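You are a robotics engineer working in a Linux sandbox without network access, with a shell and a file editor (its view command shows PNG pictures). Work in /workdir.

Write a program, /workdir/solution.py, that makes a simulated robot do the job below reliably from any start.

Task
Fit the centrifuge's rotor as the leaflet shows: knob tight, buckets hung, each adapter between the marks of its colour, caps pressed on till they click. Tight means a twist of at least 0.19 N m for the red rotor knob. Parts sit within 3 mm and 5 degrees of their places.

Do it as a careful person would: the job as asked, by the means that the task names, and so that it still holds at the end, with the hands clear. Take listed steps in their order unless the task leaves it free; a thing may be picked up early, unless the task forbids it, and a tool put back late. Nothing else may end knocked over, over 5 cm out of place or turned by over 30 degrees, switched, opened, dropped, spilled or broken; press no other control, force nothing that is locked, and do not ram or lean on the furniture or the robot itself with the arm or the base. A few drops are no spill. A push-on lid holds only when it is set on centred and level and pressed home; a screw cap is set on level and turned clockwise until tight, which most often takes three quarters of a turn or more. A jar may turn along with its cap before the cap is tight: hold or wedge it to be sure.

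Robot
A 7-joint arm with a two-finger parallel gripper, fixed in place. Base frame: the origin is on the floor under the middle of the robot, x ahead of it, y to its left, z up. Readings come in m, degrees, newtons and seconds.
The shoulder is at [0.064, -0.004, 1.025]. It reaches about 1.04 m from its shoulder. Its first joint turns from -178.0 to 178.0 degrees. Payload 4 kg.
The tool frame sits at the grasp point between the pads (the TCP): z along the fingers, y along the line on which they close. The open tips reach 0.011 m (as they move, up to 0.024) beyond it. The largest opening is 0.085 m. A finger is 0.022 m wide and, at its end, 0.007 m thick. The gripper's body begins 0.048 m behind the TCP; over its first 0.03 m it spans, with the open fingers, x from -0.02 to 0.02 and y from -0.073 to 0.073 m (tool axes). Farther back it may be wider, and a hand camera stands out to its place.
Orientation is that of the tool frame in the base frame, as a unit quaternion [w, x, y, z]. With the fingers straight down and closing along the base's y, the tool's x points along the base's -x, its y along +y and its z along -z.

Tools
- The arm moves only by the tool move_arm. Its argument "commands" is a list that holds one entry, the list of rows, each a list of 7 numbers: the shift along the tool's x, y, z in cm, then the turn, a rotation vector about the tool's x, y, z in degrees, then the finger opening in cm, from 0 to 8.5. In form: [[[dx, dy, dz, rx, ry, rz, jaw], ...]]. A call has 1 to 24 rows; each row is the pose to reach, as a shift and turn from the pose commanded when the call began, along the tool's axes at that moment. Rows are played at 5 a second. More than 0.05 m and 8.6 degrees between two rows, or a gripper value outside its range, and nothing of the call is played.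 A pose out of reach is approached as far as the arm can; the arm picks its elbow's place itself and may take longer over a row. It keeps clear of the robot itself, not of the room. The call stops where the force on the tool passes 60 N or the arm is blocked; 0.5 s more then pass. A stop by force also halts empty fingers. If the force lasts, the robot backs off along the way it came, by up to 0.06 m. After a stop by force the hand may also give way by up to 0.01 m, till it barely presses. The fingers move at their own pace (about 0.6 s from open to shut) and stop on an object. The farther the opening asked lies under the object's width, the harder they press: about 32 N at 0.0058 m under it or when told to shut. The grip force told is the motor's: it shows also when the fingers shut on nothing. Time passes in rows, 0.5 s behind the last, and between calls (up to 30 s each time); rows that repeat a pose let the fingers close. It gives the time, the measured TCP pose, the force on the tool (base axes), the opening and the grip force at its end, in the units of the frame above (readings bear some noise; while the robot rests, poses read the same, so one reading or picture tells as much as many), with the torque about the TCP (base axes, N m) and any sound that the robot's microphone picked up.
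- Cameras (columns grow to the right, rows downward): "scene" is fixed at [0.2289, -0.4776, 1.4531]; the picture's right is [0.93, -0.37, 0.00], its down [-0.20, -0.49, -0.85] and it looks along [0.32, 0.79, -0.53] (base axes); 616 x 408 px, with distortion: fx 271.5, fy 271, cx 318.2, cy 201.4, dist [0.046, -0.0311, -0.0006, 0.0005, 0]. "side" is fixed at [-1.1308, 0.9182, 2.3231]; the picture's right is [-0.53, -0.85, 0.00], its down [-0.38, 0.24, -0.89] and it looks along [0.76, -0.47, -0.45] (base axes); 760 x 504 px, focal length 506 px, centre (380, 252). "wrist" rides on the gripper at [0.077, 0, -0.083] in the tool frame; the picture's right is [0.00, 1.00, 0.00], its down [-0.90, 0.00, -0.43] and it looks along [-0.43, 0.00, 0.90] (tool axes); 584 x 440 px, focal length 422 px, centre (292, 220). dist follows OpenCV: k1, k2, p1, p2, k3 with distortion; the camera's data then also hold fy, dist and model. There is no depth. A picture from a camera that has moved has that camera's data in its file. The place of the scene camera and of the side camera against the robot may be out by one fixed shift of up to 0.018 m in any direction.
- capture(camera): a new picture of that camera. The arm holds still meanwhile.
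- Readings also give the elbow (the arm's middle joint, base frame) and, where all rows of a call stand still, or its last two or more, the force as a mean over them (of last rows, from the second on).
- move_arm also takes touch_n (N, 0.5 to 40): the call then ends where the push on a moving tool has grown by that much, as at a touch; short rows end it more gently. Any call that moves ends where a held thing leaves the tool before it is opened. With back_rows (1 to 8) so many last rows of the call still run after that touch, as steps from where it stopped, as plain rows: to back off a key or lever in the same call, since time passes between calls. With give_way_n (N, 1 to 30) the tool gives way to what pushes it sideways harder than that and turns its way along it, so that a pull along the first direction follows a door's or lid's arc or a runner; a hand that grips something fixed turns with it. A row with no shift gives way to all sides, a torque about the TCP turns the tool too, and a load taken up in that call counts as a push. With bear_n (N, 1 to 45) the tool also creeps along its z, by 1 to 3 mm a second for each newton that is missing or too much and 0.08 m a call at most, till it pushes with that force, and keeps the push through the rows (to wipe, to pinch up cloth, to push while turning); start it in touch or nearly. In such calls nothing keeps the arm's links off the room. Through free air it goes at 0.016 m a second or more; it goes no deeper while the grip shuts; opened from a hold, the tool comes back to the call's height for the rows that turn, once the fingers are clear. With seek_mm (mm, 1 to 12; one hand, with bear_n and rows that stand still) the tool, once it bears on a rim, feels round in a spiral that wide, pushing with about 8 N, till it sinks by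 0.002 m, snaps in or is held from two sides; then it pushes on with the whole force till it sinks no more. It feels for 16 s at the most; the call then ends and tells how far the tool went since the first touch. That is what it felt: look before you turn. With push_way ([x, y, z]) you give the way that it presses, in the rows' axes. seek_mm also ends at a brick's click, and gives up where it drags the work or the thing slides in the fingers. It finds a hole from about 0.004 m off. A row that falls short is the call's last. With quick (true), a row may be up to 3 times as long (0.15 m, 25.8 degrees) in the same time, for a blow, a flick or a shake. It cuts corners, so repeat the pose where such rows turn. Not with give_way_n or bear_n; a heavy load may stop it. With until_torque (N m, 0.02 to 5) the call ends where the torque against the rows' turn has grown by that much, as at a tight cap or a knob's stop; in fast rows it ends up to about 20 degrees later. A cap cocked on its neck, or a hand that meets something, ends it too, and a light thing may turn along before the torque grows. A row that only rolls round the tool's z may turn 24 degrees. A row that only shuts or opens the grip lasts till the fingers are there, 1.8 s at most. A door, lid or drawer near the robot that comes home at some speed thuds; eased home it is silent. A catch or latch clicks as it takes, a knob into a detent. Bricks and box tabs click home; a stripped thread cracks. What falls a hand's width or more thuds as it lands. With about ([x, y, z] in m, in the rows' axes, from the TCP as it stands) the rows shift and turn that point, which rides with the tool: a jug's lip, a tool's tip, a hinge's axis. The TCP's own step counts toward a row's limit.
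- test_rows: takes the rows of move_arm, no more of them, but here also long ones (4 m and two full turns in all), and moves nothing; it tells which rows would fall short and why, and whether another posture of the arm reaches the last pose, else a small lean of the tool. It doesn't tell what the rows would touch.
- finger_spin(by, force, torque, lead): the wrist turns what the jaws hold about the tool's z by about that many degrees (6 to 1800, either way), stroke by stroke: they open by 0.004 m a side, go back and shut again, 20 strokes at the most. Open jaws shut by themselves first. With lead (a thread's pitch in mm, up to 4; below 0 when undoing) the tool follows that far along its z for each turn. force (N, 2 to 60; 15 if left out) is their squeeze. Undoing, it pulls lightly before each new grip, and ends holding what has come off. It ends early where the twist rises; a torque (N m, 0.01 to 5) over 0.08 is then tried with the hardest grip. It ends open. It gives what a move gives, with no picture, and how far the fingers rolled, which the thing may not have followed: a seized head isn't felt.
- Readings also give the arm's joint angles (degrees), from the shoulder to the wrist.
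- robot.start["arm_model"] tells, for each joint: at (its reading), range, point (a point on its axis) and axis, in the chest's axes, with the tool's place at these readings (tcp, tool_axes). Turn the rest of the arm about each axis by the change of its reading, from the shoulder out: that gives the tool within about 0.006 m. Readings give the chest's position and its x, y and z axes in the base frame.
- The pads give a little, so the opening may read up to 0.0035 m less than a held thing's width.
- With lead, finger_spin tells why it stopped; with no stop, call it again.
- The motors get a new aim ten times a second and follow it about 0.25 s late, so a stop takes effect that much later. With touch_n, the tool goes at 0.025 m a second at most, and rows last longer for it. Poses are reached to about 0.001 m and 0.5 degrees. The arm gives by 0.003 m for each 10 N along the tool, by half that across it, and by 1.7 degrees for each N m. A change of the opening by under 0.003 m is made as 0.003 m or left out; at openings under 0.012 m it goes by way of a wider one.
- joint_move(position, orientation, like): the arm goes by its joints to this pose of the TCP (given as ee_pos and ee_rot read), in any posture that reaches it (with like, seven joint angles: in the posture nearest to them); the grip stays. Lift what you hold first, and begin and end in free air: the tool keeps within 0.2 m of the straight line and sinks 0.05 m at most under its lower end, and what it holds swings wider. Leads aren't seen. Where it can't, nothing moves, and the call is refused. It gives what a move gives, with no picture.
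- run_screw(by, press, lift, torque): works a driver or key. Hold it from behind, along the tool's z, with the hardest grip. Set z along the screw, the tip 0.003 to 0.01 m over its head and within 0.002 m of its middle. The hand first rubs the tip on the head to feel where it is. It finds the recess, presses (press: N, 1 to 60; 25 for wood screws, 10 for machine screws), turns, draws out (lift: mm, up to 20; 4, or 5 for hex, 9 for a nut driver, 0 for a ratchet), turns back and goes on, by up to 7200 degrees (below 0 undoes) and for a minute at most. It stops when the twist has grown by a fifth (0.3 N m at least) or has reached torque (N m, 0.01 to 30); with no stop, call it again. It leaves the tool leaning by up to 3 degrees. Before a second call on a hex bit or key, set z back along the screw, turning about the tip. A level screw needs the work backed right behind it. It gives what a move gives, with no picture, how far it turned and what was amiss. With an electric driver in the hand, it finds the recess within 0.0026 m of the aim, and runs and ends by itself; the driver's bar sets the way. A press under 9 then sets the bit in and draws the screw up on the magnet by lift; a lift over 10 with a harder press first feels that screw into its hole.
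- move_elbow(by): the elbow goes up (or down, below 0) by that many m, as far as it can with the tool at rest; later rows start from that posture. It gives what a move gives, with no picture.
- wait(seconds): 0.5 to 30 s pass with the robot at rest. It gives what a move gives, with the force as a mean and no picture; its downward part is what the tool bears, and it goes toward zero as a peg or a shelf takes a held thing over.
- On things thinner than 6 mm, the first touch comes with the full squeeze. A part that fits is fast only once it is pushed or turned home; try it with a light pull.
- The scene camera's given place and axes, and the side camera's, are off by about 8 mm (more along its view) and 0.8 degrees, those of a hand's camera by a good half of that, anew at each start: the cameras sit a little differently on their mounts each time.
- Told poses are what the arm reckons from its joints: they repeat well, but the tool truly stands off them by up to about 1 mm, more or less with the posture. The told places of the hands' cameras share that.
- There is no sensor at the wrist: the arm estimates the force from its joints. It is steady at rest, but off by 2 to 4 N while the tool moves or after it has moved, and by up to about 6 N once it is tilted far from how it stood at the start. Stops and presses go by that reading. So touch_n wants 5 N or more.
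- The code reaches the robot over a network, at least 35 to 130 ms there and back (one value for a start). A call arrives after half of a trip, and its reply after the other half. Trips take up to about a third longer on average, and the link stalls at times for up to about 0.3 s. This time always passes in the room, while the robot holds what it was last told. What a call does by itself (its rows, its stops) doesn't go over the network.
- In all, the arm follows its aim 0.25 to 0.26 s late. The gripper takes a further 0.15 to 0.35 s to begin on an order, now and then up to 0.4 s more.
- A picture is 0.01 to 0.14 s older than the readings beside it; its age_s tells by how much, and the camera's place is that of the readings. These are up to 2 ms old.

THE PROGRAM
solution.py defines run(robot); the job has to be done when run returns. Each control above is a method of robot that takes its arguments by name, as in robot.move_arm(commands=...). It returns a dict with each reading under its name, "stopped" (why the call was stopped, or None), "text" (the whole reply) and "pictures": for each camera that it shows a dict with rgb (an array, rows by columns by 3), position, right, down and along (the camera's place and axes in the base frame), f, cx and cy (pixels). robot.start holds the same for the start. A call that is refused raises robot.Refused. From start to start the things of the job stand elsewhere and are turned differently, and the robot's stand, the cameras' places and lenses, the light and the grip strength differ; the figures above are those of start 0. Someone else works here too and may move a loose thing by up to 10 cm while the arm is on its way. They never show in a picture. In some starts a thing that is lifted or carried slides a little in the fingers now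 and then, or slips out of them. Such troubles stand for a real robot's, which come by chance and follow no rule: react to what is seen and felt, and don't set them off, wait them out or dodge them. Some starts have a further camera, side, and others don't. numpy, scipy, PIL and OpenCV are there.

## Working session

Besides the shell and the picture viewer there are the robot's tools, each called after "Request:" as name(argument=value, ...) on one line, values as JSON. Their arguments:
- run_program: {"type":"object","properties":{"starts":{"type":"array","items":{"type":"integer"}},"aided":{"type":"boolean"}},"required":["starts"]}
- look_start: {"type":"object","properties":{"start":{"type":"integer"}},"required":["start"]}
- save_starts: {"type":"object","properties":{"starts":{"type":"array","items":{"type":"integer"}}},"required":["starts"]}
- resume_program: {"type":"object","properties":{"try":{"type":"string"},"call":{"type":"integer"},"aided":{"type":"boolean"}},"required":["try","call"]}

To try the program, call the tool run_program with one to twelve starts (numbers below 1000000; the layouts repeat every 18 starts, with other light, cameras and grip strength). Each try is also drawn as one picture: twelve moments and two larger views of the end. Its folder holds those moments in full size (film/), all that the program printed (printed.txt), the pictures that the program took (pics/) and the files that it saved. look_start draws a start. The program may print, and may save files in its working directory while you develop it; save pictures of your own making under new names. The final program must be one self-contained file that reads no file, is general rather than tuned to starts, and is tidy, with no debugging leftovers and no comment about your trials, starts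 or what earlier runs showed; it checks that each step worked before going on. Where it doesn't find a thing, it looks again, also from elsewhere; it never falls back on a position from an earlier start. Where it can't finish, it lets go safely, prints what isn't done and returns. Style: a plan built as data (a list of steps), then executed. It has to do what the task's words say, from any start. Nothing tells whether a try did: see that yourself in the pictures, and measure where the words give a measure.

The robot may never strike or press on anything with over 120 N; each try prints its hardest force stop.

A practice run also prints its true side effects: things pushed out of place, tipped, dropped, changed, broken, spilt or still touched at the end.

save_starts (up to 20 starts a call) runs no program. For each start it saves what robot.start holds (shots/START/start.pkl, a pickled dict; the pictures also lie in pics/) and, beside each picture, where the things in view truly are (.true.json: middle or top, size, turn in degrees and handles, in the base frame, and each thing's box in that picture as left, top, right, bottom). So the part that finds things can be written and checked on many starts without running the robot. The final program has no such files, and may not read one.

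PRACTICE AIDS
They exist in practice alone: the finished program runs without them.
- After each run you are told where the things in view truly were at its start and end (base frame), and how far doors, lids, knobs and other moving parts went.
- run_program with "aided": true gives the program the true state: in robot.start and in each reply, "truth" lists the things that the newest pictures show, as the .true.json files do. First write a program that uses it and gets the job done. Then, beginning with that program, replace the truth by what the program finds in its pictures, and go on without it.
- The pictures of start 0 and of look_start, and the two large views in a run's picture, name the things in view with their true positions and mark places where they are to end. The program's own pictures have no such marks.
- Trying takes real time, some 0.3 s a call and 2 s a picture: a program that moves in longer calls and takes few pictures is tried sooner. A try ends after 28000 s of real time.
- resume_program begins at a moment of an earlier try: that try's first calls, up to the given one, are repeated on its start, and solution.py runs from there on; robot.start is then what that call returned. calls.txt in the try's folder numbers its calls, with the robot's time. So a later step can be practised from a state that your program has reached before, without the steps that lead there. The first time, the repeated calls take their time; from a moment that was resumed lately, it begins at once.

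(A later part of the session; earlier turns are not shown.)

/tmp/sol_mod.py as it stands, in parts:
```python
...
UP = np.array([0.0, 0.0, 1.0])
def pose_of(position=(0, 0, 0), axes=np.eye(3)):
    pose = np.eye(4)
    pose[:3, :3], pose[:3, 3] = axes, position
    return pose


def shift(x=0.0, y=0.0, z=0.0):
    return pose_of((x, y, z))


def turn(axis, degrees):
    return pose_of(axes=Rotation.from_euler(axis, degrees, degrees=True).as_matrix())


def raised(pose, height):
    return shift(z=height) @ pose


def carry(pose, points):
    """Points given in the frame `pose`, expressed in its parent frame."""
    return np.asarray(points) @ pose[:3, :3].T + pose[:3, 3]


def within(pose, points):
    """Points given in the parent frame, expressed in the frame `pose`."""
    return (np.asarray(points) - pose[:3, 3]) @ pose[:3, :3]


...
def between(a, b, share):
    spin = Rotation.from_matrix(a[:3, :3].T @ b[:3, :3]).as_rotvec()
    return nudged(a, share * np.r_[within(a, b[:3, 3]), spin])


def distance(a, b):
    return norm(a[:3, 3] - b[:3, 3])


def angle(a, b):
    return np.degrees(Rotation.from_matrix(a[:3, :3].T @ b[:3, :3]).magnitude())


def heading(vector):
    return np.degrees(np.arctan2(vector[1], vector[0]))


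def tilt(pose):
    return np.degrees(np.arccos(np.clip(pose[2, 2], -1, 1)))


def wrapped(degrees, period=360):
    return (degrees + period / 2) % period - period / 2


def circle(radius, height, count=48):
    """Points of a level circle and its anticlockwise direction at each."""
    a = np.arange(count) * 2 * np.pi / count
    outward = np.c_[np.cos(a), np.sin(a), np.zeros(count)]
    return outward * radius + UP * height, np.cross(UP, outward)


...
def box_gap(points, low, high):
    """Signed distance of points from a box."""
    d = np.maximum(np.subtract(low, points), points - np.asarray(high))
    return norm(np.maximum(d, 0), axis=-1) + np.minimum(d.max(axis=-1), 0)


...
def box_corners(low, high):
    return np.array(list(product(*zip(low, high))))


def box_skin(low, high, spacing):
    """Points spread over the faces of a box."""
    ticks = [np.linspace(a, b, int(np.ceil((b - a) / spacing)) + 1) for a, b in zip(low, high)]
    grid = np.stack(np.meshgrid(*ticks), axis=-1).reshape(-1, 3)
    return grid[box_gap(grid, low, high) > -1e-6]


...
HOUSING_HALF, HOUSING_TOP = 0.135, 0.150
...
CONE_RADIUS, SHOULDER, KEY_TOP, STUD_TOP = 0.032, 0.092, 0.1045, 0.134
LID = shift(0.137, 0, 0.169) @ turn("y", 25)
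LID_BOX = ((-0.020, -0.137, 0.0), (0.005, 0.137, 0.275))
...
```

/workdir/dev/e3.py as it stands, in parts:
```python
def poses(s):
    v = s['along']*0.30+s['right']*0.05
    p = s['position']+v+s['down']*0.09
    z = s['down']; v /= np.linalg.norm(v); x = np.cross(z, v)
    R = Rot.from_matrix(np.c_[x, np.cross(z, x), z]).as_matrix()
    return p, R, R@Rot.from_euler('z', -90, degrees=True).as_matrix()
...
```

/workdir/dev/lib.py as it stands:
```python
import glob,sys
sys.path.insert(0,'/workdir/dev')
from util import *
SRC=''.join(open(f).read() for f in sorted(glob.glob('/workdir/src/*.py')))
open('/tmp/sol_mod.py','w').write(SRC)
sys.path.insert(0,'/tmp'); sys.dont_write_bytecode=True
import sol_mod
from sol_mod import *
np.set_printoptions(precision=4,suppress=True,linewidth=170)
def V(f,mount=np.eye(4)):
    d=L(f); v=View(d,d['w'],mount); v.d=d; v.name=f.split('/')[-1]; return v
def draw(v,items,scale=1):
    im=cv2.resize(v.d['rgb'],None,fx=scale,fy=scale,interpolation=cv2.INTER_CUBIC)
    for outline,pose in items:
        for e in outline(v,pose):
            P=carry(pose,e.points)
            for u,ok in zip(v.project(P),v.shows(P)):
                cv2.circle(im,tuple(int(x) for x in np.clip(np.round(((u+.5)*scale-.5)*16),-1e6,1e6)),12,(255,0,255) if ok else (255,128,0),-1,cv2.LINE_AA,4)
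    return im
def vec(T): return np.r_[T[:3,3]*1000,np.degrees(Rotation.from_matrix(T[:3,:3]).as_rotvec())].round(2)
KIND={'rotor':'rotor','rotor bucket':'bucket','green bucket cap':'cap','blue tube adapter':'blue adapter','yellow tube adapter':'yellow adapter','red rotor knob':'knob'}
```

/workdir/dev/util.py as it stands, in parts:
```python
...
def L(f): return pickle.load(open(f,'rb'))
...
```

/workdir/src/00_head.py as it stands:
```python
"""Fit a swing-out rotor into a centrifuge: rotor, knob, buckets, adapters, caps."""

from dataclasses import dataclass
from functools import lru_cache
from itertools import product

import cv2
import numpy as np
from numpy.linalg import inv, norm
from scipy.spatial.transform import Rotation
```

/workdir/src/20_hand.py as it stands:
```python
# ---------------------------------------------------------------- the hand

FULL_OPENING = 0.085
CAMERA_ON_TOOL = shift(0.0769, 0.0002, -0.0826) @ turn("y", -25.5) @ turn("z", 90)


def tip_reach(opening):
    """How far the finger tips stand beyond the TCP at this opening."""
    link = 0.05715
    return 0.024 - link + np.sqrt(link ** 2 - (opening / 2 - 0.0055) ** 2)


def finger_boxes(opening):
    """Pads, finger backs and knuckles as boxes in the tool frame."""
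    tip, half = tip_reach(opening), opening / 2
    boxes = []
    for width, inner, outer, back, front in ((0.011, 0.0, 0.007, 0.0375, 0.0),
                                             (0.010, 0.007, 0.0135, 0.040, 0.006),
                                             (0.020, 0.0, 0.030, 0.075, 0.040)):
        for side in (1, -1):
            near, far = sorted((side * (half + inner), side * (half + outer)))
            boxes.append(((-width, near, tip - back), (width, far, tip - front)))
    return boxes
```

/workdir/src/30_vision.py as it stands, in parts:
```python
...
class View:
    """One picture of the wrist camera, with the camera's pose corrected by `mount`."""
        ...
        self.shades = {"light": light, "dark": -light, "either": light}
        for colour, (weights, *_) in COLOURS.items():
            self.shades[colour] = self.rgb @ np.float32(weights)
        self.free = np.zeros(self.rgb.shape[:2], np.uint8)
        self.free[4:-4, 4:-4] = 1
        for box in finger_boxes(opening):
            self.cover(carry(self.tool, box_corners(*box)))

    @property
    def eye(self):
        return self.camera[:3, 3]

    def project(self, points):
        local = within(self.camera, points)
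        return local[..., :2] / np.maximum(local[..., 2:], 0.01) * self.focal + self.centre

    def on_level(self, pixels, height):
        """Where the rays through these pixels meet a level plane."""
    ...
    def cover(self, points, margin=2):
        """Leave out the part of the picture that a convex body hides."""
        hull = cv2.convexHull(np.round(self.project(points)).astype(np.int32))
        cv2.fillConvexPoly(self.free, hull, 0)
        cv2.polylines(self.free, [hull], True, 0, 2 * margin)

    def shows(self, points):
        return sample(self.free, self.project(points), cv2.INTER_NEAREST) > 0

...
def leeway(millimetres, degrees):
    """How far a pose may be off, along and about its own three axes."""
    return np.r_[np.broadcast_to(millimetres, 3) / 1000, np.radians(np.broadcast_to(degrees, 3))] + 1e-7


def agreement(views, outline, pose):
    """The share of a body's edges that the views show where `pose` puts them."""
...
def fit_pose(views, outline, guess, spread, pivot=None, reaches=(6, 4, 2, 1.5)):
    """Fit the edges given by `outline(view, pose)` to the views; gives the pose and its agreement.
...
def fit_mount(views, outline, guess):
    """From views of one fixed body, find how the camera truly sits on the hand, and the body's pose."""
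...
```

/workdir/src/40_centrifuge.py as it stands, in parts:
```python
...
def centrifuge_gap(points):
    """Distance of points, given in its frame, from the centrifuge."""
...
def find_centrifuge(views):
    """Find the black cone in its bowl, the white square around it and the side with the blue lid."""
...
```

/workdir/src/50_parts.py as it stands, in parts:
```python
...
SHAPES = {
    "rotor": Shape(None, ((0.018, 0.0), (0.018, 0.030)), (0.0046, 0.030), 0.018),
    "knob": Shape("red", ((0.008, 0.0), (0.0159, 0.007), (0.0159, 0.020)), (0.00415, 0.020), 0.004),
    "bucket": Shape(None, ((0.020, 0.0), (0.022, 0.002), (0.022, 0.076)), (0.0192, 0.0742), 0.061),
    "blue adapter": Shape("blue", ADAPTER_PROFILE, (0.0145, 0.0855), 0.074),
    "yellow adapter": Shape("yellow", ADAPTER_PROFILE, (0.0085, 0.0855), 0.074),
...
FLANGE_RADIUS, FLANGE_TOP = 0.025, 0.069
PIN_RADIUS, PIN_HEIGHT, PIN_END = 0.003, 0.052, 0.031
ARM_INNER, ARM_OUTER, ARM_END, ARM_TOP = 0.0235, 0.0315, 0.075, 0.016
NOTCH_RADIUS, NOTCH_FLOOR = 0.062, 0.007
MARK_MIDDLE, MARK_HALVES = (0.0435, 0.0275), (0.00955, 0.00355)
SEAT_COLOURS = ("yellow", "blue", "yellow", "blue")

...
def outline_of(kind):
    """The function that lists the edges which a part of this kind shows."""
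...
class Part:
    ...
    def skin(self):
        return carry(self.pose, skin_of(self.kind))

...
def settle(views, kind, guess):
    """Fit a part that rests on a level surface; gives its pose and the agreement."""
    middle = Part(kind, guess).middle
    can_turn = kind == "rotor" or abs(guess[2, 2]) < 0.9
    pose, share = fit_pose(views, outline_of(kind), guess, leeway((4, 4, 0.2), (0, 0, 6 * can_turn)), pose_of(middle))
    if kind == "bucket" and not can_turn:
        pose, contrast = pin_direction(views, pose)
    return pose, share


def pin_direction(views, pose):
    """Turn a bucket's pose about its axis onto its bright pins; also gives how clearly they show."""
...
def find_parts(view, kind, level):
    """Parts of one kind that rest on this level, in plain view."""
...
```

```bash
cd /workdir && cat >> src/20_hand.py <<'E'
@lru_cache
def hand_skin(opening):
    """Points spread over the fingers, the gripper's body and the cameras on it, in the tool frame."""
    body = (((-0.020, -0.068, -0.103), (0.020, 0.068, -0.050)),
            ((-0.056, -0.017, -0.120), (-0.033, 0.017, -0.084)),
            ((0.035, -0.021, -0.115), (0.100, 0.021, -0.078)),
            ((0.000, -0.045, -0.170), (0.082, 0.045, -0.135)))
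    return np.vstack([box_skin(*box, 0.008) for box in finger_boxes(opening)[:4]]
                     + [box_skin(*box, 0.015) for box in (*finger_boxes(opening)[4:], *body)]
                     + [circle(0.040, z, 20)[0] for z in np.arange(-0.145, -0.1, 0.014)])


E
cat > src/25_arm.py <<'E'
# ---------------------------------------------------------------- the arm

class Setback(Exception):
    """A step went wrong in a way that a fresh look and another attempt may mend."""


class Kinematics:
    """The arm's geometry, from the model that the robot gives."""

    def __init__(self, start):
        model = start["arm_model"]
        chest = pose_of(start["chest position"], np.transpose(start["chest axes"]))
        self.zero, self.limits = np.array(model["at"]), np.array(model["range"])
        self.points, self.axes = carry(chest, model["point"]), np.array(model["axis"]) @ chest[:3, :3].T
        self.tool = chest @ pose_of(model["tcp"], np.transpose(model["tool_axes"]))
        self.shoulder = self.points[0] * [1, 1, 0]

    def forward(self, joints):
        """The tool's pose, and a point and the direction of each joint's axis."""
        motion, points, axes = np.eye(4), [], []
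        spins = Rotation.from_rotvec(self.axes * np.radians(joints - self.zero)[:, None]).as_matrix()
        for point, axis, spin in zip(self.points, self.axes, spins):
            points.append(carry(motion, point))
            axes.append(motion[:3, :3] @ axis)
            motion = motion @ pose_of(point - spin @ point, spin)
        return motion @ self.tool, np.array(points), np.array(axes)

    def posture(self, tool):
        """Elbow-up joint angles that reach this pose with room to spare, or None."""
        bearing = heading(carry(tool, -0.31 * UP) - self.shoulder)
        joints = np.array([bearing, 35, 0, 80, 0, 65, heading(tool[:3, 1]) - bearing + 90])
        used = [0, 1, 3, 4, 5, 6]
        for _ in range(25):
            now, points, axes = self.forward(joints)
            error = np.r_[tool[:3, 3] - now[:3, 3], 0.3 * Rotation.from_matrix(tool[:3, :3] @ now[:3, :3].T).as_rotvec()]
            if norm(error) < 2e-4:
                joints = wrapped(joints)
                inside = np.all((joints > self.limits[:, 0] + 5) & (joints < self.limits[:, 1] - 5))
                return joints if inside and joints[3] > 22 and joints[5] > 12 else None
            jacobian = np.r_[np.cross(axes, now[:3, 3] - points).T, 0.3 * axes.T][:, used]
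            step = np.linalg.solve(jacobian.T @ jacobian + 1e-5 * np.eye(6), jacobian.T @ error)
            joints[used] += np.degrees(step) * min(1, 0.4 / abs(step).max())
        return None

    def links(self, joints):
        """Points along the middle of the forearm and the wrist."""
        tool, points, _ = self.forward(joints)
        return np.vstack([np.linspace(points[3], points[5], 12), np.linspace(points[5], carry(tool, -0.17 * UP), 8)])


class Arm:
    """Moves the tool to poses in the base frame and keeps the latest readings."""

    def __init__(self, robot):
        self.robot, self.reading = robot, robot.start
        self.aim, self.jaw, self.holding = self.pose, min(self.opening, FULL_OPENING), False
        self.heard = ""

    @property
    def pose(self):
        return pose_of(self.reading["ee_pos"], Rotation.from_quat(np.roll(self.reading["ee_rot"], -1)).as_matrix())

    @property
    def opening(self):
        return self.reading["grip_width"]

    @property
    def joints(self):
        return np.array(self.reading["joint angles"])

    @property
    def force(self):
        return np.array(self.reading["force"])

    def note(self, reading, aim):
        """Take in a reply; true if the call ran to its end and the tool is on its aim."""
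        self.reading = reading
        self.heard += str(reading.get("heard") or "")
        give = 0.004 + 0.001 * norm(self.force)
        arrived = not reading["stopped"] and distance(self.pose, aim) < give and angle(self.pose, aim) < 500 * give
        self.aim = aim if arrived else self.pose
        if self.holding and (self.opening < 0.01 or "left the tool" in str(reading["stopped"])):
            self.holding = False
            raise Setback("the part slipped out of the fingers")
        return arrived

    def follow(self, poses, **options):
        """Play the poses as rows; false if the arm stopped short."""
        for first in range(0, len(poses), 24):
            batch = poses[first:first + 24]
            steps = [inv(self.aim) @ pose for pose in batch]
            rows = [np.r_[100 * step[:3, 3], Rotation.from_matrix(step[:3, :3]).as_rotvec(degrees=True),
                          100 * self.jaw].tolist() for step in steps]
            if not self.note(self.robot.move_arm(commands=[rows], **options), batch[-1]):
                return False
        return True

    def line(self, goal, speed=0.12, **options):
        """Go straight to a pose; false if the arm stopped short."""
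        rows = int(max(distance(self.aim, goal) * 5 / speed, angle(self.aim, goal) / 6)) + 1
        return self.follow([between(self.aim, goal, (row + 1) / rows) for row in range(rows)], **options)

    def feel(self, goal, speed=0.025, force=6):
        """Go straight towards a pose; true if the tool touched something on the way."""
        return not self.line(goal, speed, touch_n=force)

    def swing(self, goal, joints):
        """Go by the joints to a pose, in the given posture."""
        orientation = np.roll(Rotation.from_matrix(goal[:3, :3]).as_quat(), 1)
        try:
            reading = self.robot.joint_move(position=goal[:3, 3].tolist(), orientation=orientation.tolist(),
                                            like=joints.tolist())
        except self.robot.Refused as refusal:
            raise Setback(f"a move was refused: {refusal}")
        if not self.note(reading, goal):
            raise Setback("the arm was stopped on its way")

    def open(self, width):
        self.holding, self.jaw = False, min(width, FULL_OPENING)
        self.follow([self.aim])

    def shut(self):
        self.open(0.0)

    def wait(self, seconds):
        self.note(self.robot.wait(seconds=seconds), self.aim)


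E
cat > src/60_scene.py <<'E'
# ---------------------------------------------------------------- what stands where

ROOMY, TIGHT = 0.012, 0.002


class Scene:
    """The centrifuge, the parts fitted so far and the loose parts."""

    def __init__(self, centrifuge, kinds):
        self.centrifuge, self.bench = centrifuge, centrifuge[2, 3]
        self.wanted = Counter(kinds)
        self.loose, self.fitted = [], {}
        self.clear_spots = []

    def missing(self):
        return self.wanted - Counter(part.kind for part in self.loose)

    def gap(self, points, ignore=None):
        """Room around points. Room towards the bench and the fitted parts, which are well known, counts more."""
        gaps = [centrifuge_gap(within(self.centrifuge, points)), 5 * (points[..., 2] - self.bench - 0.0015)]
        low, high = points.reshape(-1, 3).min(axis=0), points.reshape(-1, 3).max(axis=0)
        for parts, worth in ((self.loose, 1), (self.fitted.values(), 4)):
            gaps += [worth * part.gap(points) for part in parts
                     if part is not ignore and box_gap(part.middle, low, high) < 0.1]
        return np.min(gaps, axis=0)

    def notice(self, view):
        """Bring the loose parts up to date with a picture."""
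        view = view.copy()
        top = box_corners((-HOUSING_HALF, -HOUSING_HALF, HOUSING_TOP), (HOUSING_HALF, HOUSING_HALF, HOUSING_TOP))
        view.cover(carry(self.centrifuge, top))
        view.cover(carry(self.centrifuge @ LID, box_corners(*LID_BOX)))
        seen, unseen = [], []
        for part in sorted(self.loose, key=lambda part: norm(part.middle - view.eye)):
            shown = view.shows(part.skin).mean()
            pose, share = settle([view], part.kind, part.pose) if shown > 0.5 else (None, 0)
            if share > LEAST_AGREEMENT[part.kind] - 0.1:
                if shown > 0.75:
                    part.pose = pose
                seen.append(part)
                if part.kind != "rotor":
                    view.cover(part.skin)
            else:
                unseen.append(part)
        for kind in self.wanted - Counter(part.kind for part in seen):
            for part, share in sorted(find_parts(view, kind, self.bench), key=lambda find: -find[1]):
                if share > LEAST_AGREEMENT[kind] and view.shows(part.skin).mean() > 0.75:
                    seen.append(part)
                    view.cover(part.skin)
        hidden = [part for part in unseen if view.shows(part.skin).mean() < 0.75
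                  and all(norm(part.middle - other.middle) > 0.03 for other in seen)]
        self.loose = seen + hidden


E
cat > src/70_planner.py <<'E'
# ---------------------------------------------------------------- choosing grasps and routes

LINK_RADIUS = 0.048
PAD_DEPTH = 0.008
LEANS = (0, 10, -10, 20, -20, 30, -30, 40, -40)


@dataclass
class Grasp:
    part: Part
    tool: np.ndarray        # the tool's pose as it grips
    opening: float          # the opening on the way there
    away: np.ndarray        # the direction from which it comes, and in which it lifts
    merit: float
    goal: np.ndarray = None     # the pose to which it can take the part

    def backed(self, length):
        return shift(*self.away * length) @ self.tool


def grip_width(kind):
    return 2 * (FLANGE_RADIUS if kind == "bucket" else SHAPES[kind].radius)


def grip_on(kind, yaw, lean):
    """The tool's pose in a part's frame when it grips across the part, leaning about the closing line."""
    shape, slant = SHAPES[kind], np.radians(lean)
    height = shape.tips_at + 0.011 * abs(np.sin(slant)) + PAD_DEPTH * abs(np.cos(slant))
    if abs(lean) > 90 and kind != "bucket":
        height = shape.height - height
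    return (turn("z", yaw) @ shift(z=height) @ turn("y", lean + 180)
            @ shift(z=PAD_DEPTH - tip_reach(grip_width(kind))))


class Planner:
    def __init__(self, kinematics, scene):
        self.kinematics, self.scene = kinematics, scene

    def room(self, tools, points, ignore=None):
        """For each tool pose, the least room around points that ride with the tool."""
        tools = np.asarray(tools)
        return self.scene.gap(points @ tools[:, :3, :3].transpose(0, 2, 1) + tools[:, None, :3, 3], ignore).min(axis=1)

    def reaches(self, tool):
        joints = self.kinematics.posture(tool)
        return joints is not None and self.scene.gap(self.kinematics.links(joints)).min() > LINK_RADIUS + ROOMY

    def twist(self, tool):
        """How far the hand is rolled from having its camera on the side away from the robot."""
        return abs(wrapped(heading(tool[:3, 1]) + 90 - heading(tool[:3, 3] - self.kinematics.shoulder)))

    def lift_length(self, grasp):
        """How far to draw a part away until it hangs above the housing."""
        return max(0.03, (self.scene.bench + HOUSING_TOP + 0.022 - grasp.part.skin[:, 2].min()) / grasp.away[2])

    def grasps(self, part, leans):
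        """The grasps that can reach a part and lift it freely, best first."""
        width = grip_width(part.kind)
        choices = [(part.pose @ grip_on(part.kind, yaw, lean), yaw) for yaw in range(0, 360, 10) for lean in leans]
        choices = [(tool, yaw) for tool, yaw in choices if tilt(tool) > 110 and abs(tool[2, 1]) < 0.1]
        if not choices:
            return
        found = []
        for spare, cost in ((0.016, 0), (0.008, 4)):
            rooms = self.room([tool for tool, _ in choices], hand_skin(width + spare), part)
            for (tool, yaw), room in zip(choices, rooms):
                pins_hidden = part.kind == "bucket" and abs(wrapped(yaw, 180)) < 35
                merit = (1000 * min(room, ROOMY) - cost - 0.12 * (180 - tilt(tool)) - 4 * pins_hidden
                         - (self.twist(tool) / 70) ** 2)
                if room > TIGHT:
                    found.append(Grasp(part, tool, width + spare, UP, merit))
                    if tilt(tool) < 175:
                        found.append(Grasp(part, tool, width + spare, -tool[:3, 2], merit - 0.1))
        for grasp in sorted(found, key=lambda grasp: -grasp.merit):
            if not self.reaches(grasp.tool):
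                continue
            hand = hand_skin(grasp.opening)
            way = [grasp.backed(length) for length in np.linspace(0, self.lift_length(grasp), 13)]
            rooms = self.room(way, hand, part)
            if (rooms.min() > min(rooms[0], ROOMY) - 0.001 and part.gap(carry(grasp.tool, hand)).min() > 0.001
                    and self.room(way[2:], within(grasp.tool, part.skin), part).min() > -0.001
                    and self.reaches(way[6]) and self.reaches(way[-1])):
                yield grasp

    def best_goal(self, kind, in_hand, goals, ignore=None):
        """Of the poses that would do for a held part, the handiest one that has room, or None."""
        tools = [goal @ inv(in_hand) for goal in goals]
        hand = hand_skin(grip_width(kind) + 0.008)
        rooms = self.room(tools, hand, ignore)
        merits = [1000 * min(room, ROOMY) - (self.twist(tool) / 70) ** 2 for tool, room in zip(tools, rooms)]
        for index in np.argsort(merits)[::-1]:
            way = [raised(tools[index], height) for height in (0, 0.03, 0.06, 0.12)]
            if (rooms[index] > TIGHT and tilt(way[0]) > 110 and self.reaches(way[0]) and self.reaches(way[-1])
                    and self.room(way, hand, ignore).min() > TIGHT):
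                return goals[index]
        return None

    def transfer(self, part, goals, leans=LEANS):
        """The best grasp that can take a part to one of the goals, or None."""
        for grasp in islice(self.grasps(part, leans), 40):
            grasp.goal = self.best_goal(part.kind, inv(grasp.tool) @ part.pose, goals, part)
            if grasp.goal is not None:
                return grasp
        return None

    def route(self, start, end, points):
        """Postures by which the arm gets from one posture to another with room for the points, or None."""
        def room(joints):
            tool = self.kinematics.forward(joints)[0]
            return min(self.room([tool], points)[0], self.scene.gap(self.kinematics.links(joints)).min() - LINK_RADIUS)

        def drawn_in(joints, share):
            return joints + share * (np.r_[joints[0], 5, 0, 85, 0, 90, joints[6]] - joints)

        needed = min(ROOMY, room(start), room(end)) - 0.002
        for first, second in sorted(product((0, 0.15, 0.3, 0.6, 1), repeat=2), key=sum):
            stops = [start] + [drawn_in(*stop) for stop in ((start, first), (end, second)) if stop[1]] + [end]
            if all(room(joints) > needed for a, b in zip(stops, stops[1:])
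                   for joints in np.linspace(a, b, int(abs((b - a) * [3, 3, 3, 3, 2, 2, 1]).max() / 4) + 3)):
                return stops[1:]
        return None


E
cat > src/80_job.py <<'E'
# ---------------------------------------------------------------- the work

# Where the camera hovers to see the bench, in the centrifuge's frame.
LOOKOUTS = ((0, 0.3), (0, -0.3), (0.12, 0.3), (0.12, -0.3), (-0.15, 0.25), (-0.15, -0.25), (0, 0.45), (0, -0.45))
KNOB_TORQUE, LEAST_TORQUE, THREAD_PITCH = 0.3, 0.19, 1.25
HARDEST_PRESS = 52


def looking_down(eye, yaw):
    """The tool pose that puts the camera at `eye`, looking straight down with its picture's top towards `yaw`."""
    return pose_of(eye) @ turn("z", yaw - 90) @ turn("x", 180) @ inv(CAMERA_ON_TOOL)


class Job:
    def __init__(self, robot):
        self.robot, self.arm, self.kinematics = robot, Arm(robot), Kinematics(robot.start)
        self.mount = np.eye(4)
        self.scene = self.planner = self.held = None
        self.clicked = set()

    # ---- moving and looking

    def look(self):
        picture = self.robot.capture(camera="wrist")["pictures"]["wrist"]
        return View(picture, self.arm.opening, self.mount)

    def travel(self, tool):
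        """Go through free air to a pose, around whatever is known to be in the way."""
        joints = self.kinematics.posture(tool)
        if joints is None:
            raise Setback("a pose is out of reach")
        stops = [joints]
        if self.planner:
            points = hand_skin(round(self.arm.opening, 3))
            if self.arm.holding:
                points = np.vstack([points, self.held.skin])
            stops = self.planner.route(self.arm.joints, joints, points)
            if stops is None:
                raise Setback("there is no free way to a pose")
        for stop in stops[:-1]:
            self.arm.swing(self.kinematics.forward(stop)[0], stop)
        self.arm.swing(tool, joints)

    def look_from(self, tools):
        """Pictures from those of the poses that the arm reaches."""
        for tool in tools:
            if self.planner.reaches(tool) and self.planner.room([tool], hand_skin(FULL_OPENING))[0] > ROOMY:
                self.travel(tool)
                yield self.look()

    def over_spindle(self, height, yaw=0):
        """The tool pointing straight down at the spindle, its camera towards `yaw`."""
        return self.scene.centrifuge @ shift(z=height) @ turn("z", yaw) @ turn("x", 180)

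    def locate(self, step):
        """Find the centrifuge, and from several views of it the true seat of the wrist camera."""
        centrifuge, views = None, []
        for bearing in (30, 0, 60, -30, -60):
            eye = carry(pose_of(self.kinematics.shoulder) @ turn("z", bearing), (0.5, 0, 1.32))
            self.travel(looking_down(eye, bearing))
            views.append(self.look())
            centrifuge = find_centrifuge(views[-1:])
            if centrifuge is not None:
                break
        else:
            raise Setback("the centrifuge was not found")
        self.scene = Scene(centrifuge, [step.kind for step in PLAN if step.action is Job.fit])
        self.planner = Planner(self.kinematics, self.scene)
        above, facing = carry(centrifuge, (-0.01, 0, 0.42)), heading(centrifuge[:3, 0])
        sides = [self.lookout(*spot) for spot in LOOKOUTS[:2]]
        views = views[-1:] + list(self.look_from([
            sides[1], looking_down(above, facing - 80), self.over_spindle(0.21, -90), looking_down(above, facing),
            self.over_spindle(0.21, 90), looking_down(above, facing + 80), sides[0]]))
        self.mount, centrifuge = fit_mount(views, spindle_outline, centrifuge)
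        if agreement(views, spindle_outline, centrifuge) < 0.55:
            self.mount, self.scene, self.planner = np.eye(4), None, None
            raise Setback("the views of the spindle do not agree")
        self.scene.centrifuge, self.scene.bench = centrifuge, centrifuge[2, 3]
        for view in (views[1], views[-1]):
            self.scene.notice(view)
        if self.scene.missing():
            self.look_around()
        self.scene.clear_spots = [part.pose[:3, 3] for part in self.scene.loose]

    def lookout(self, ahead, left):
        centrifuge = self.scene.centrifuge
        return looking_down(carry(centrifuge, (ahead, left, 0.5)), heading(centrifuge[:3, 0]))

    def look_around(self):
        """Look over the bench, from more and more places until every part is accounted for."""
        self.arm.open(FULL_OPENING)
        for count, view in enumerate(self.look_from(self.lookout(*spot) for spot in LOOKOUTS), 1):
            self.scene.notice(view)
            if count >= 2 and not self.scene.missing():
                return

    def look_at_held(self):
        """Measure how the held part sits in the fingers; gives its pose in the base frame."""
        view, kind = self.look(), self.held.kind
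        pads = view.tool @ shift(z=tip_reach(self.arm.opening) - PAD_DEPTH)
        expected = inv(pads) @ self.arm.aim @ self.held.pose
        spread = leeway((4, 1, 4), (1, 3, 4 * (kind == "rotor")))
        best, best_share = None, 0
        for lean, slide in product((0, -8, 8, -20, 20), (0, 0.005, -0.004, 0.01)):
            guess = pads @ shift(z=slide) @ turn("y", lean) @ expected
            pose, share = fit_pose([view], outline_of(kind), guess, spread, pads, (12, 8, 5, 3, 2, 1.5))
            if share > best_share:
                best, best_share = pose, share
            if share > LEAST_AGREEMENT[kind] + 0.1:
                break
        if best_share < LEAST_AGREEMENT[kind] - 0.1:
            raise Setback(f"the {kind} does not show properly in the fingers")
        if kind == "bucket":
            turned, contrast = pin_direction([view], best)
            if contrast > 0.3 and angle(turned, best) < 25:
                best = turned
        self.held.pose = inv(self.arm.aim) @ best
        return best

    # ---- taking and putting

    def choose(self, kind, goals):
        """The best grasp for taking any loose part of this kind to one of the goals."""
        for again in (False, True):
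            if again:
                self.look_around()
            grasps = [self.planner.transfer(part, goals) for part in self.scene.loose if part.kind == kind]
            if any(grasps):
                return max(filter(None, grasps), key=lambda grasp: grasp.merit)
        raise Setback(f"no {kind} was found that can be taken")

    def take(self, grasp):
        """Come down on a part, watching that it stays where it was, grip it and lift it."""
        arm, part = self.arm, grasp.part
        grip = inv(part.pose) @ grasp.tool

        def watch():
            self.scene.notice(self.look())
            moved = distance(part.pose @ grip, grasp.tool)
            grasp.tool = part.pose @ grip
            if part not in self.scene.loose or self.planner.room([grasp.tool], hand_skin(grasp.opening), part)[0] < 0:
                raise Setback(f"things have moved around the {part.kind}")
            return moved

        self.way_out = grasp.backed(self.planner.lift_length(grasp))
        self.travel(self.way_out)
        arm.open(grasp.opening)
        watch()
        arm.line(grasp.backed(0.04))
        watch()
        if arm.feel(grasp.tool, force=8) and distance(arm.aim, grasp.tool) > 0.002:
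            raise Setback(f"the fingers met something on the way to the {part.kind}")
        arm.shut()
        if abs(arm.opening + 0.001 - grip_width(part.kind)) > 0.004:
            arm.open(grasp.opening)
            raise Setback(f"the fingers did not close on the {part.kind}")
        self.scene.loose.remove(part)
        self.held, arm.holding = Part(part.kind, inv(grip)), True
        arm.line(raised(grasp.tool, 0.006))
        arm.line(self.way_out)
        self.way_out = None
        self.look_at_held()

    def line_up(self, goal):
        """Bring the held part to a pose, correcting until a picture shows it there."""
        for _ in range(5):
            self.arm.line(goal @ inv(self.held.pose), 0.06)
            pose = self.look_at_held()
            if norm((pose - goal)[:2, 3]) < 0.0005 and distance(pose, goal) < 0.002 and angle(pose, goal) < 1.5:
                return

    def let_go(self):
        """Open a little and rise clear of the part."""
        self.arm.open(grip_width(self.held.kind) + 0.008)
        self.arm.line(raised(self.arm.aim, 0.05))

    def place_of(self, step):
        """Where a step's part belongs, how far above that its way in begins, and the turn that leaves it alike."""
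        fitted = self.scene.fitted
        if step.kind == "rotor":
            return self.scene.centrifuge @ shift(z=SHOULDER) @ turn("z", 90), STUD_TOP - SHOULDER, 180
        if step.kind == "knob":
            hub_top = SHOULDER + SHAPES["rotor"].height
            return self.scene.centrifuge @ shift(z=hub_top + 0.008), STUD_TOP - hub_top - 0.008, 15
        foot = NOTCH_FLOOR + PIN_RADIUS - PIN_HEIGHT
        if step.kind == "bucket":
            return fitted["rotor", None].pose @ turn("z", 90 * step.seat) @ shift(NOTCH_RADIUS, 0, foot), ARM_TOP - foot, 180
        depth = 0.006 if step.kind == "cap" else 0.072
        mouth = carry(fitted["bucket", step.seat].pose, UP * SHAPES["bucket"].height)
        return pose_of(mouth - UP * depth), depth + 0.014 * (step.kind == "cap"), 15

    def fit(self, step):
        """Fetch a part, lower it into its place and see that it sits there."""
        place, way_in, symmetry = self.place_of(step)
        goals = [place @ turn("z", yaw) for yaw in range(0, 360, symmetry)]
        if not self.arm.holding:
            self.take(self.choose(step.kind, goals))
        goal = self.planner.best_goal(step.kind, self.held.pose, goals)
        if goal is None:
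            raise Setback(f"there is no room to put the {step.kind} in")
        hover = self.scene.bench + HOUSING_TOP + 0.022 - goal[2, 3]
        self.travel(raised(goal, hover) @ inv(self.held.pose))
        self.look_at_held()
        for _ in range(4):
            self.line_up(raised(goal, way_in + 0.005))
            self.arm.heard = ""
            self.arm.feel(raised(goal, -0.008) @ inv(self.held.pose), 0.02, 7)
            if self.look_at_held()[2, 3] < goal[2, 3] + 0.003:
                break
            self.arm.line(raised(goal, way_in + 0.005) @ inv(self.held.pose), 0.04)
        else:
            raise Setback(f"the {step.kind} does not go in")
        self.let_go()
        self.scene.fitted[step.kind, step.seat] = Part(step.kind, goal)
        self.scene.wanted[step.kind] -= 1
        if "snap" in self.arm.heard and step.kind == "cap":
            self.clicked.add(step.seat)
        self.inspect()

    def inspect(self):
        """Measure the fitted parts from above."""
        centrifuge, fitted = self.scene.centrifuge, self.scene.fitted
        self.travel(looking_down(carry(centrifuge, (0, 0, 0.34)), heading(centrifuge[:3, 0])))
        self.arm.open(FULL_OPENING)
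        view = self.look()
        for key, part in reversed(fitted.items()):
            if view.shows(part.skin).mean() > 0.3:
                top = pose_of(carry(part.pose, UP * SHAPES[part.kind].height))
                spread = leeway(3, (0, 0, 3 * (part.kind == "rotor")))
                pose, share = fit_pose([view], outline_of(part.kind), part.pose, spread, top)
                LOG("inspect", key, round(share, 2), vec(inv(centrifuge) @ pose))
                if share > 0.4:
                    part.pose = shift(z=part.pose[2, 3] - pose[2, 3]) @ pose
            view.cover(part.skin)

    def tighten(self, step):
        """Screw the knob down until it resists with the torque asked for."""
        arm, knob = self.arm, self.scene.fitted["knob", None]
        grip = inv(grip_on("knob", 0, 0))
        goals = [pose_of(np.r_[self.scene.centrifuge[:2, 3], knob.pose[2, 3]]) @ turn("z", yaw) for yaw in range(0, 360, 15)]
        tool = self.planner.best_goal("knob", grip, goals) @ inv(grip)
        self.travel(raised(tool, 0.04))
        arm.open(grip_width("knob") + 0.016)
        arm.feel(tool)
        for _ in range(12):
            reading = self.robot.finger_spin(by=360, force=20, torque=KNOB_TORQUE, lead=THREAD_PITCH)
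            arm.note(reading, np.eye(4))
            if "torque" in str(reading["stopped"]):
                break
        else:
            raise Setback("the knob does not get tight")
        knob.pose = self.scene.centrifuge @ shift(z=SHOULDER + SHAPES["rotor"].height)
        arm.open(grip_width("knob") + 0.016)
        arm.line(raised(arm.aim, 0.05))
        self.inspect()

    def press(self, step):
        """Press a cap down with the shut fingers until it clicks."""
        if step.seat in self.clicked:
            return
        arm, fitted = self.arm, self.scene.fitted
        top = carry(fitted["cap", step.seat].pose, UP * SHAPES["cap"].height)
        notch = fitted["rotor", None].pose @ turn("z", 90 * step.seat) @ shift(NOTCH_RADIUS)
        spot = raised(notch, top[2] - notch[2, 3] + tip_reach(0))
        tools = [spot @ turn("z", yaw) @ turn("x", 180) for yaw in range(0, 360, 15)]
        rooms = self.planner.room([raised(tool, 0.004) for tool in tools], hand_skin(0.0))
        tool = min((tool for tool, room in zip(tools, rooms) if room > ROOMY), key=self.planner.twist)
        self.travel(raised(tool, 0.02))
        arm.shut()
        arm.heard, idle = "", arm.force
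        arm.line(tool, 0.03)
        outward = (tool[:3, 3] - self.kinematics.shoulder) * [1, 1, 0]
        outward /= norm(outward)
        for depth in np.arange(0.004, 0.045, 0.003):
            arm.line(shift(*(-UP - PRESS_SLANT * outward) * depth) @ tool, 0.01)
            LOG("press", round(depth, 3), (arm.force - idle).round(1), "out", round((arm.force - idle) @ outward, 1), vec(inv(tool) @ arm.pose), (arm.pose - tool)[:3, 3] @ outward)
            if "snap" in arm.heard or abs(arm.force - idle)[2] > HARDEST_PRESS:
                break
        arm.line(tool, 0.03)
        arm.line(raised(tool, 0.03))
        if "snap" not in arm.heard:
            raise Setback("the cap did not click")
        self.clicked.add(step.seat)
        self.inspect()

    def regroup(self):
        """After a setback, get the hand clear and look at the bench afresh."""
        if getattr(self, "way_out", None) is not None:
            self.arm.line(self.way_out)
            self.way_out = None
        if self.scene and not self.arm.holding:
            self.look_around()


PRESS_SLANT = 0.0


E
cat > src/90_plan.py <<'E'
# ---------------------------------------------------------------- the plan

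@dataclass(frozen=True)
class Step:
    title: str
    action: callable
    kind: str = None
    seat: int = None


SEATS = range(len(SEAT_COLOURS))
PLAN = [
    Step("find the centrifuge and the parts", Job.locate),
    Step("set the rotor on the spindle", Job.fit, "rotor"),
    Step("set the knob on the stud", Job.fit, "knob"),
    Step("tighten the knob", Job.tighten),
    *[Step(f"hang bucket {seat + 1}", Job.fit, "bucket", seat) for seat in SEATS],
    *[Step(f"put a {colour} adapter into bucket {seat + 1}", Job.fit, f"{colour} adapter", seat)
      for seat, colour in enumerate(SEAT_COLOURS)],
    *[step for seat in SEATS for step in (Step(f"set a cap on bucket {seat + 1}", Job.fit, "cap", seat),
                                          Step(f"press cap {seat + 1} till it clicks", Job.press, "cap", seat))],
]
ATTEMPTS = 4


def run(robot):
    job = Job(robot)
    for index, step in enumerate(PLAN):
        for _ in range(ATTEMPTS):
            try:
                LOG("STEP", step.title)
                step.action(job, step)
                break
            except Setback as setback:
                print(f"{step.title}: {setback}")
                job.regroup()
        else:
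            print("Not done:", PLAN[index].title)
            return
    print("Done.")
E
python - <<'E'
s=open('/workdir/src/00_head.py').read()
s=s.replace('from dataclasses','from collections import Counter\nfrom copy import copy\nfrom dataclasses').replace('import product','import islice, product')
open('/workdir/src/00_head.py','w').write(s)
s=open('/workdir/src/30_vision.py').read()
s=s.replace('''    @property
    def eye(self):''','''    def copy(self):
        other = copy(self)
        other.free = self.free.copy()
        return other

    @property
    def eye(self):''')
open('/workdir/src/30_vision.py','w').write(s)
s=open('/workdir/src/50_parts.py').read()
s=s.replace('''SEAT_COLOURS = (''','''LEAST_AGREEMENT = {"rotor": 0.7, "knob": 0.72, "bucket": 0.5, "blue adapter": 0.7, "yellow adapter": 0.7, "cap": 0.6}
SEAT_COLOURS = (''')
s=s.replace('''        pose, contrast = pin_direction(views, pose)
    return''','''        turned, contrast = pin_direction(views, pose)
        return (turned, share) if contrast > 0.33 else (pose, share - 0.15)
    return''')
open('/workdir/src/50_parts.py','w').write(s)
E
cat > dev/trace.py <<'E'


# ---- development tracing (not part of the final program)
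import pickle as _pk, builtins as _bi, time as _time, traceback as _tb
np.set_printoptions(precision=4, suppress=True, linewidth=200)
_log = open("log.txt", "w")
def LOG(*a):
    _bi.print(*a, file=_log); _log.flush()
def print(*a):
    LOG("PRINT", *a); _bi.print(*a)
def vec(T): return np.r_[T[:3,3]*1000,np.degrees(Rotation.from_matrix(T[:3,:3]).as_rotvec())].round(1)
class _Spy:
    def __init__(s, r): s._r = r; s.start = r.start; s.Refused = r.Refused; s.n = 0; s.last = r.start
    def __getattr__(s, name):
        def call(**kw):
            s.n += 1
            r = getattr(s._r, name)(**kw)
            if name == "capture":
                d = dict(r["pictures"][kw["camera"]]); d["w"] = s.last["grip_width"]; d["truth"] = r.get("truth")
                d["rgb"] = cv2.imencode(".png", np.ascontiguousarray(d["rgb"]))[1]; d.update(_state())
                _pk.dump(d, open("%04d.pkl" % s.n, "wb")); LOG(s.n, "capture", [f.name for f in _tb.extract_stack()[-5:-2]])
            else:
                s.last = r
                LOG(s.n, name, {k: v for k, v in kw.items() if k not in ("commands", "position", "orientation", "like")} or "", "t", r["t"], r["ee_pos"], "F", r["force"], "M", r["moment"][2], "w", r["grip_width"], "q", [round(x) for x in r["joint angles"]], r.get("heard") or "", (r["stopped"] or "")[:60])
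            return r
        return call
_job = [None]
def _state():
    j = _job[0]; sc = j.scene; P = lambda p: p and (p.kind, p.pose)
    return dict(mount=j.mount, aim=j.arm.aim, holding=j.arm.holding, jaw=j.arm.jaw, q=j.arm.joints, held=P(j.held), clicked=set(j.clicked), step=_step[0],
                scene=sc and dict(centrifuge=sc.centrifuge, wanted=dict(sc.wanted), loose=[P(p) for p in sc.loose], fitted={k: P(p) for k, p in sc.fitted.items()}, clear_spots=sc.clear_spots))
_init = Job.__init__
def _init2(self, robot): _init(self, robot); _job[0] = self
Job.__init__ = _init2
_step = [None]; _LOG = LOG
def LOG(*a):
    if a[0] == "STEP": _step[0] = a[1]
    _LOG(*a)
def _wrap(cls, name, after):
    f = getattr(cls, name)
    def g(self, *a, **k):
        r = f(self, *a, **k); after(self, r, *a); return r
    g.__name__ = name
    setattr(cls, name, g)
_wrap(Job, "look_at_held", lambda j, r, *a: LOG("   held", j.held.kind, "in cf", vec(inv(j.scene.centrifuge) @ r), "in hand", (j.held.middle * 1000).round(1), np.degrees(j.held.pose[:2, 2]).round(1)))
_wrap(Scene, "notice", lambda s, r, *a: LOG("   loose", " ".join("%s(%d,%d%s)" % (p.kind[:3], *(within(s.centrifuge, p.middle)[:2] * 1000), "" if tilt(p.pose) < 3 else " t%d" % tilt(p.pose)) for p in s.loose), "missing", dict(s.missing())))
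_wrap(Planner, "transfer", lambda p, g, part, *a: LOG("   grasp", part.kind, (within(p.scene.centrifuge, part.middle) * 1000).round(), g and "merit %.1f lean %.0f twist %.0f open %.3f away %s" % (g.merit, 180 - tilt(g.tool), p.twist(g.tool), g.opening, g.away.round(2))))
_run = run
def run(robot):
    t = _time.process_time(); spy = _Spy(robot)
    try: _run(spy)
    except Exception: LOG(_tb.format_exc()); raise
    finally: _bi.print("calls", spy.n, "cpu", round(_time.process_time() - t))
E
cat > dev/build.sh <<'E'
#!/bin/bash
cd /workdir; cat src/*.py dev/trace.py "$@" > solution.py; python -m pyflakes solution.py 2>/dev/null | head; python -c "compile(open('solution.py').read(),'s','exec')"; wc -l solution.py
E
chmod +x dev/build.sh; dev/build.sh
cat > /tmp/t5.py <<'E'
import sys; sys.path.insert(0,'/workdir/dev')
from lib import *
import time
M=L('/tmp/M.pkl')
for s in (1,2,6):
    m,c=M[s]; K=Kinematics(L(f'shots/{s}/start.pkl'))
    sc=Scene(c,[st.kind for st in PLAN if st.action is Job.fit]); P=Planner(K,sc)
    for f in sorted(glob.glob(f'runs/008_start{s}/*survey.pkl')): sc.notice(V(f,m))
    print(s,len(sc.loose),sc.missing(),[P.reaches(looking_down(carry(c,(*x,.5)),heading(c[:3,0]))) for x in LOOKOUTS])
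    for p in sc.loose:
        t=time.time(); g=next(P.grasps(p,LEANS),None)
        print('  ',p.kind,(within(c,p.middle)*1000).round(),g and "merit %.1f lean %.0f twist %.0f open %.3f away %s" % (g.merit, 180 - tilt(g.tool), P.twist(g.tool), g.opening, g.away.round(2)),g and K.posture(g.tool).round(),round(time.time()-t,1))
E
python /tmp/t5.py
```

```text
1375 solution.py
1 14 Counter() [np.True_, np.True_, np.True_, np.True_, np.True_, np.True_, np.True_, np.True_]
   bucket [-112. -302.   38.] merit 12.0 lean 0 twist 2 open 0.066 away [0. 0. 1.] [ 5. 41.  0. 91.  0. 48. -2.] 0.9
   bucket [-111. -211.   38.] merit 11.9 lean 0 twist 18 open 0.066 away [0. 0. 1.] [ 14.  36.   0. 101.   0.  42. -18.] 0.9
   bucket [ -31. -296.   38.] merit 12.0 lean 0 twist 4 open 0.066 away [0. 0. 1.] [10. 48.  0. 76.  0. 56.  5.] 0.9
   bucket [  -6. -208.   38.] merit 11.8 lean 0 twist 34 open 0.066 away [0. 0. 1.] [ 20.  46.   0.  81.   0.  53. -34.] 0.9
   cap [ -84. -410.   13.] merit 12.0 lean 0 twist 1 open 0.067 away [0. 0. 1.] [-2. 56.  0. 70.  0. 54.  2.] 0.9
   cap [  66. -291.   13.] merit 12.0 lean 0 twist 5 open 0.067 away [0. 0. 1.] [15. 63.  0. 54.  0. 63.  5.] 1.0
   cap [  59. -385.   13.] merit 10.8 lean 10 twist 2 open 0.067 away [0. 0. 1.] [ 8. 61.  0. 59. -0. 50.  2.] 1.2
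   cap [ 185. -171.   13.] merit -3.5 lean 40 twist 72 open 0.067 away [0. 0. 1.] [ 12.  74.   0.  42. -43.  69. 106.] 2.8
   blue adapter [ 78. 212.  43.] merit 11.8 lean 0 twist 28 open 0.053 away [0. 0. 1.] [62. 54.  0. 61.  0. 66. 28.] 0.7
   rotor [-65. 240.  15.] merit 12.0 lean 0 twist 4 open 0.052 away [0. 0. 1.] [70. 44.  0. 94.  0. 42. -4.] 0.6
   yellow adapter [141. 228.  43.] merit 10.8 lean 10 twist 1 open 0.053 away [0. 0. 1.] [61. 55.  0. 58.  0. 57. -1.] 0.9
   blue adapter [-23. 413.  43.] merit 12.0 lean 0 twist 2 open 0.053 away [0. 0. 1.] [82. 55.  0. 58.  0. 67. -2.] 0.8
   yellow adapter [ 68. 400.  43.] merit 10.8 lean 10 twist 3 open 0.053 away [0. 0. 1.] [76. 57.  0. 55. -1. 59.  4.] 0.9
   knob [-107.  418.   10.] merit 12.0 lean 0 twist 2 open 0.048 away [0. 0. 1.] [88. 53.  0. 77.  0. 50.  2.] 0.6
2 14 Counter() [np.True_, np.True_, np.True_, False, np.True_, np.True_, np.True_, False]
   bucket [-141. -290.   38.] merit 12.0 lean 0 twist 5 open 0.066 away [0. 0. 1.] [ 4. 43.  0. 86.  0. 50.  5.] 0.9
   bucket [-118. -196.   38.] merit 11.1 lean 0 twist 66 open 0.066 away [0. 0. 1.] [ 14.  40.   0.  93.   0.  47. -66.] 0.9
   bucket [ -49. -292.   38.] merit 11.9 lean 0 twist 19 open 0.066 away [0. 0. 1.] [  9.  52.   0.  67.   0.  61. -19.] 0.9
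   bucket [ -20. -181.   38.] merit 7.3 lean 0 twist 59 open 0.066 away [0. 0. 1.] [ 20.  49.   0.  73.   0.  58. -59.] 0.9
   cap [  49. -290.   13.] merit 10.8 lean 10 twist 4 open 0.067 away [0. 0. 1.] [14. 61.  0. 60.  1. 49. -4.] 1.3
   cap [   3. -396.   13.] merit 10.8 lean 10 twist 4 open 0.067 away [0. 0. 1.] [ 5. 63.  0. 54.  1. 53. -5.] 1.3
   cap [ 105. -212.   13.] merit 7.1 lean 30 twist 79 open 0.067 away [0. 0. 1.] [  8.  74.   0.  37. -31.  73. 102.] 1.5
   cap [-131. -420.   13.] merit 12.0 lean 0 twist 5 open 0.067 away [0. 0. 1.] [-5. 59.  0. 64.  0. 57.  5.] 0.9
   yellow adapter [ 60. 197.  43.] merit 11.4 lean 0 twist 54 open 0.053 away [0. 0. 1.] [56. 57.  0. 54. -0. 70. 54.] 0.6
   rotor [-66. 267.  15.] merit 12.0 lean 0 twist 4 open 0.052 away [0. 0. 1.] [66. 49.  0. 83.  0. 48. -4.] 0.6
   blue adapter [ 75. 267.  43.] merit 10.8 lean 10 twist 1 open 0.053 away [0. 0. 1.] [61. 54.  0. 60.  0. 56. -2.] 1.0
   yellow adapter [ 55. 349.  43.] merit 10.8 lean 10 twist 2 open 0.053 away [0. 0. 1.] [68. 56.  0. 56. -0. 58.  2.] 0.9
   knob [-162.  412.   10.] merit 12.0 lean 0 twist 5 open 0.048 away [0. 0. 1.] [84. 51.  0. 82.  0. 47. -4.] 0.7
   blue adapter [-17. 422.  43.] merit 10.8 lean 10 twist 3 open 0.053 away [0. 0. 1.] [76. 53.  0. 63. -1. 54.  4.] 1.0
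6 14 Counter() [np.True_, np.True_, np.True_, False, np.True_, np.True_, np.True_, False]
   bucket [-136. -205.   38.] merit 10.8 lean 10 twist 8 open 0.066 away [0. 0. 1.] [11. 47.  0. 79. -1. 64. -6.] 0.9
   bucket [-139. -280.   38.] merit 12.0 lean 0 twist 0 open 0.066 away [0. 0. 1.] [ 5. 45.  0. 82. -0. 53.  1.] 0.9
   bucket [ -47. -280.   38.] merit 12.0 lean 0 twist 4 open 0.066 away [0. 0. 1.] [11. 54.  0. 62. -0. 64.  4.] 1.0
   cap [  -5. -384.   13.] merit 10.8 lean 10 twist 4 open 0.067 away [0. 0. 1.] [ 6. 65.  0. 51. -1. 55.  4.] 1.0
   cap [  91. -339.   13.] merit 10.7 lean 10 twist 4 open 0.067 away [-0.17 -0.03  0.98] [14. 75.  0. 27.  1. 68. -4.] 1.1
   cap [ 164. -202.   13.] merit 2.5 lean 20 twist 45 open 0.067 away [-0.12 -0.32  0.94] [ 19.  72.   0.  37. -18.  60.  59.] 2.5
   bucket [ -10. -167.   38.] merit 10.1 lean 10 twist 60 open 0.066 away [0. 0. 1.] [ 18.  55.   0.  61.  -9.  70. -52.] 0.9
   cap [ -98. -415.   13.] merit 12.0 lean 0 twist 1 open 0.067 away [0. 0. 1.] [-1. 66.  0. 46. -0. 67.  1.] 1.0
   rotor [-65. 229.  15.] merit 12.0 lean 0 twist 3 open 0.052 away [0. 0. 1.] [63. 45.  0. 93. -0. 42.  3.] 0.6
   yellow adapter [ 75. 203.  43.] merit 11.4 lean 0 twist 52 open 0.053 away [0. 0. 1.] [58. 55.  0. 56. -0. 68. 52.] 0.6
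   blue adapter [ 68. 259.  43.] merit 11.7 lean 0 twist 37 open 0.053 away [0. 0. 1.] [63. 57.  0. 54. -0. 69. 37.] 0.7
   knob [-134.  376.   10.] merit 12.0 lean 0 twist 2 open 0.048 away [0. 0. 1.] [82. 46.  0. 93. -0. 41. -2.] 0.7
   blue adapter [-14. 397.  43.] merit 12.0 lean 0 twist 3 open 0.053 away [0. 0. 1.] [77. 53.  0. 61. -0. 65.  3.] 0.6
   yellow adapter [ 61. 423.  43.] merit 10.8 lean 10 twist 4 open 0.053 away [0. 0. 1.] [75. 57.  0. 55. -1. 59.  5.] 0.8
```

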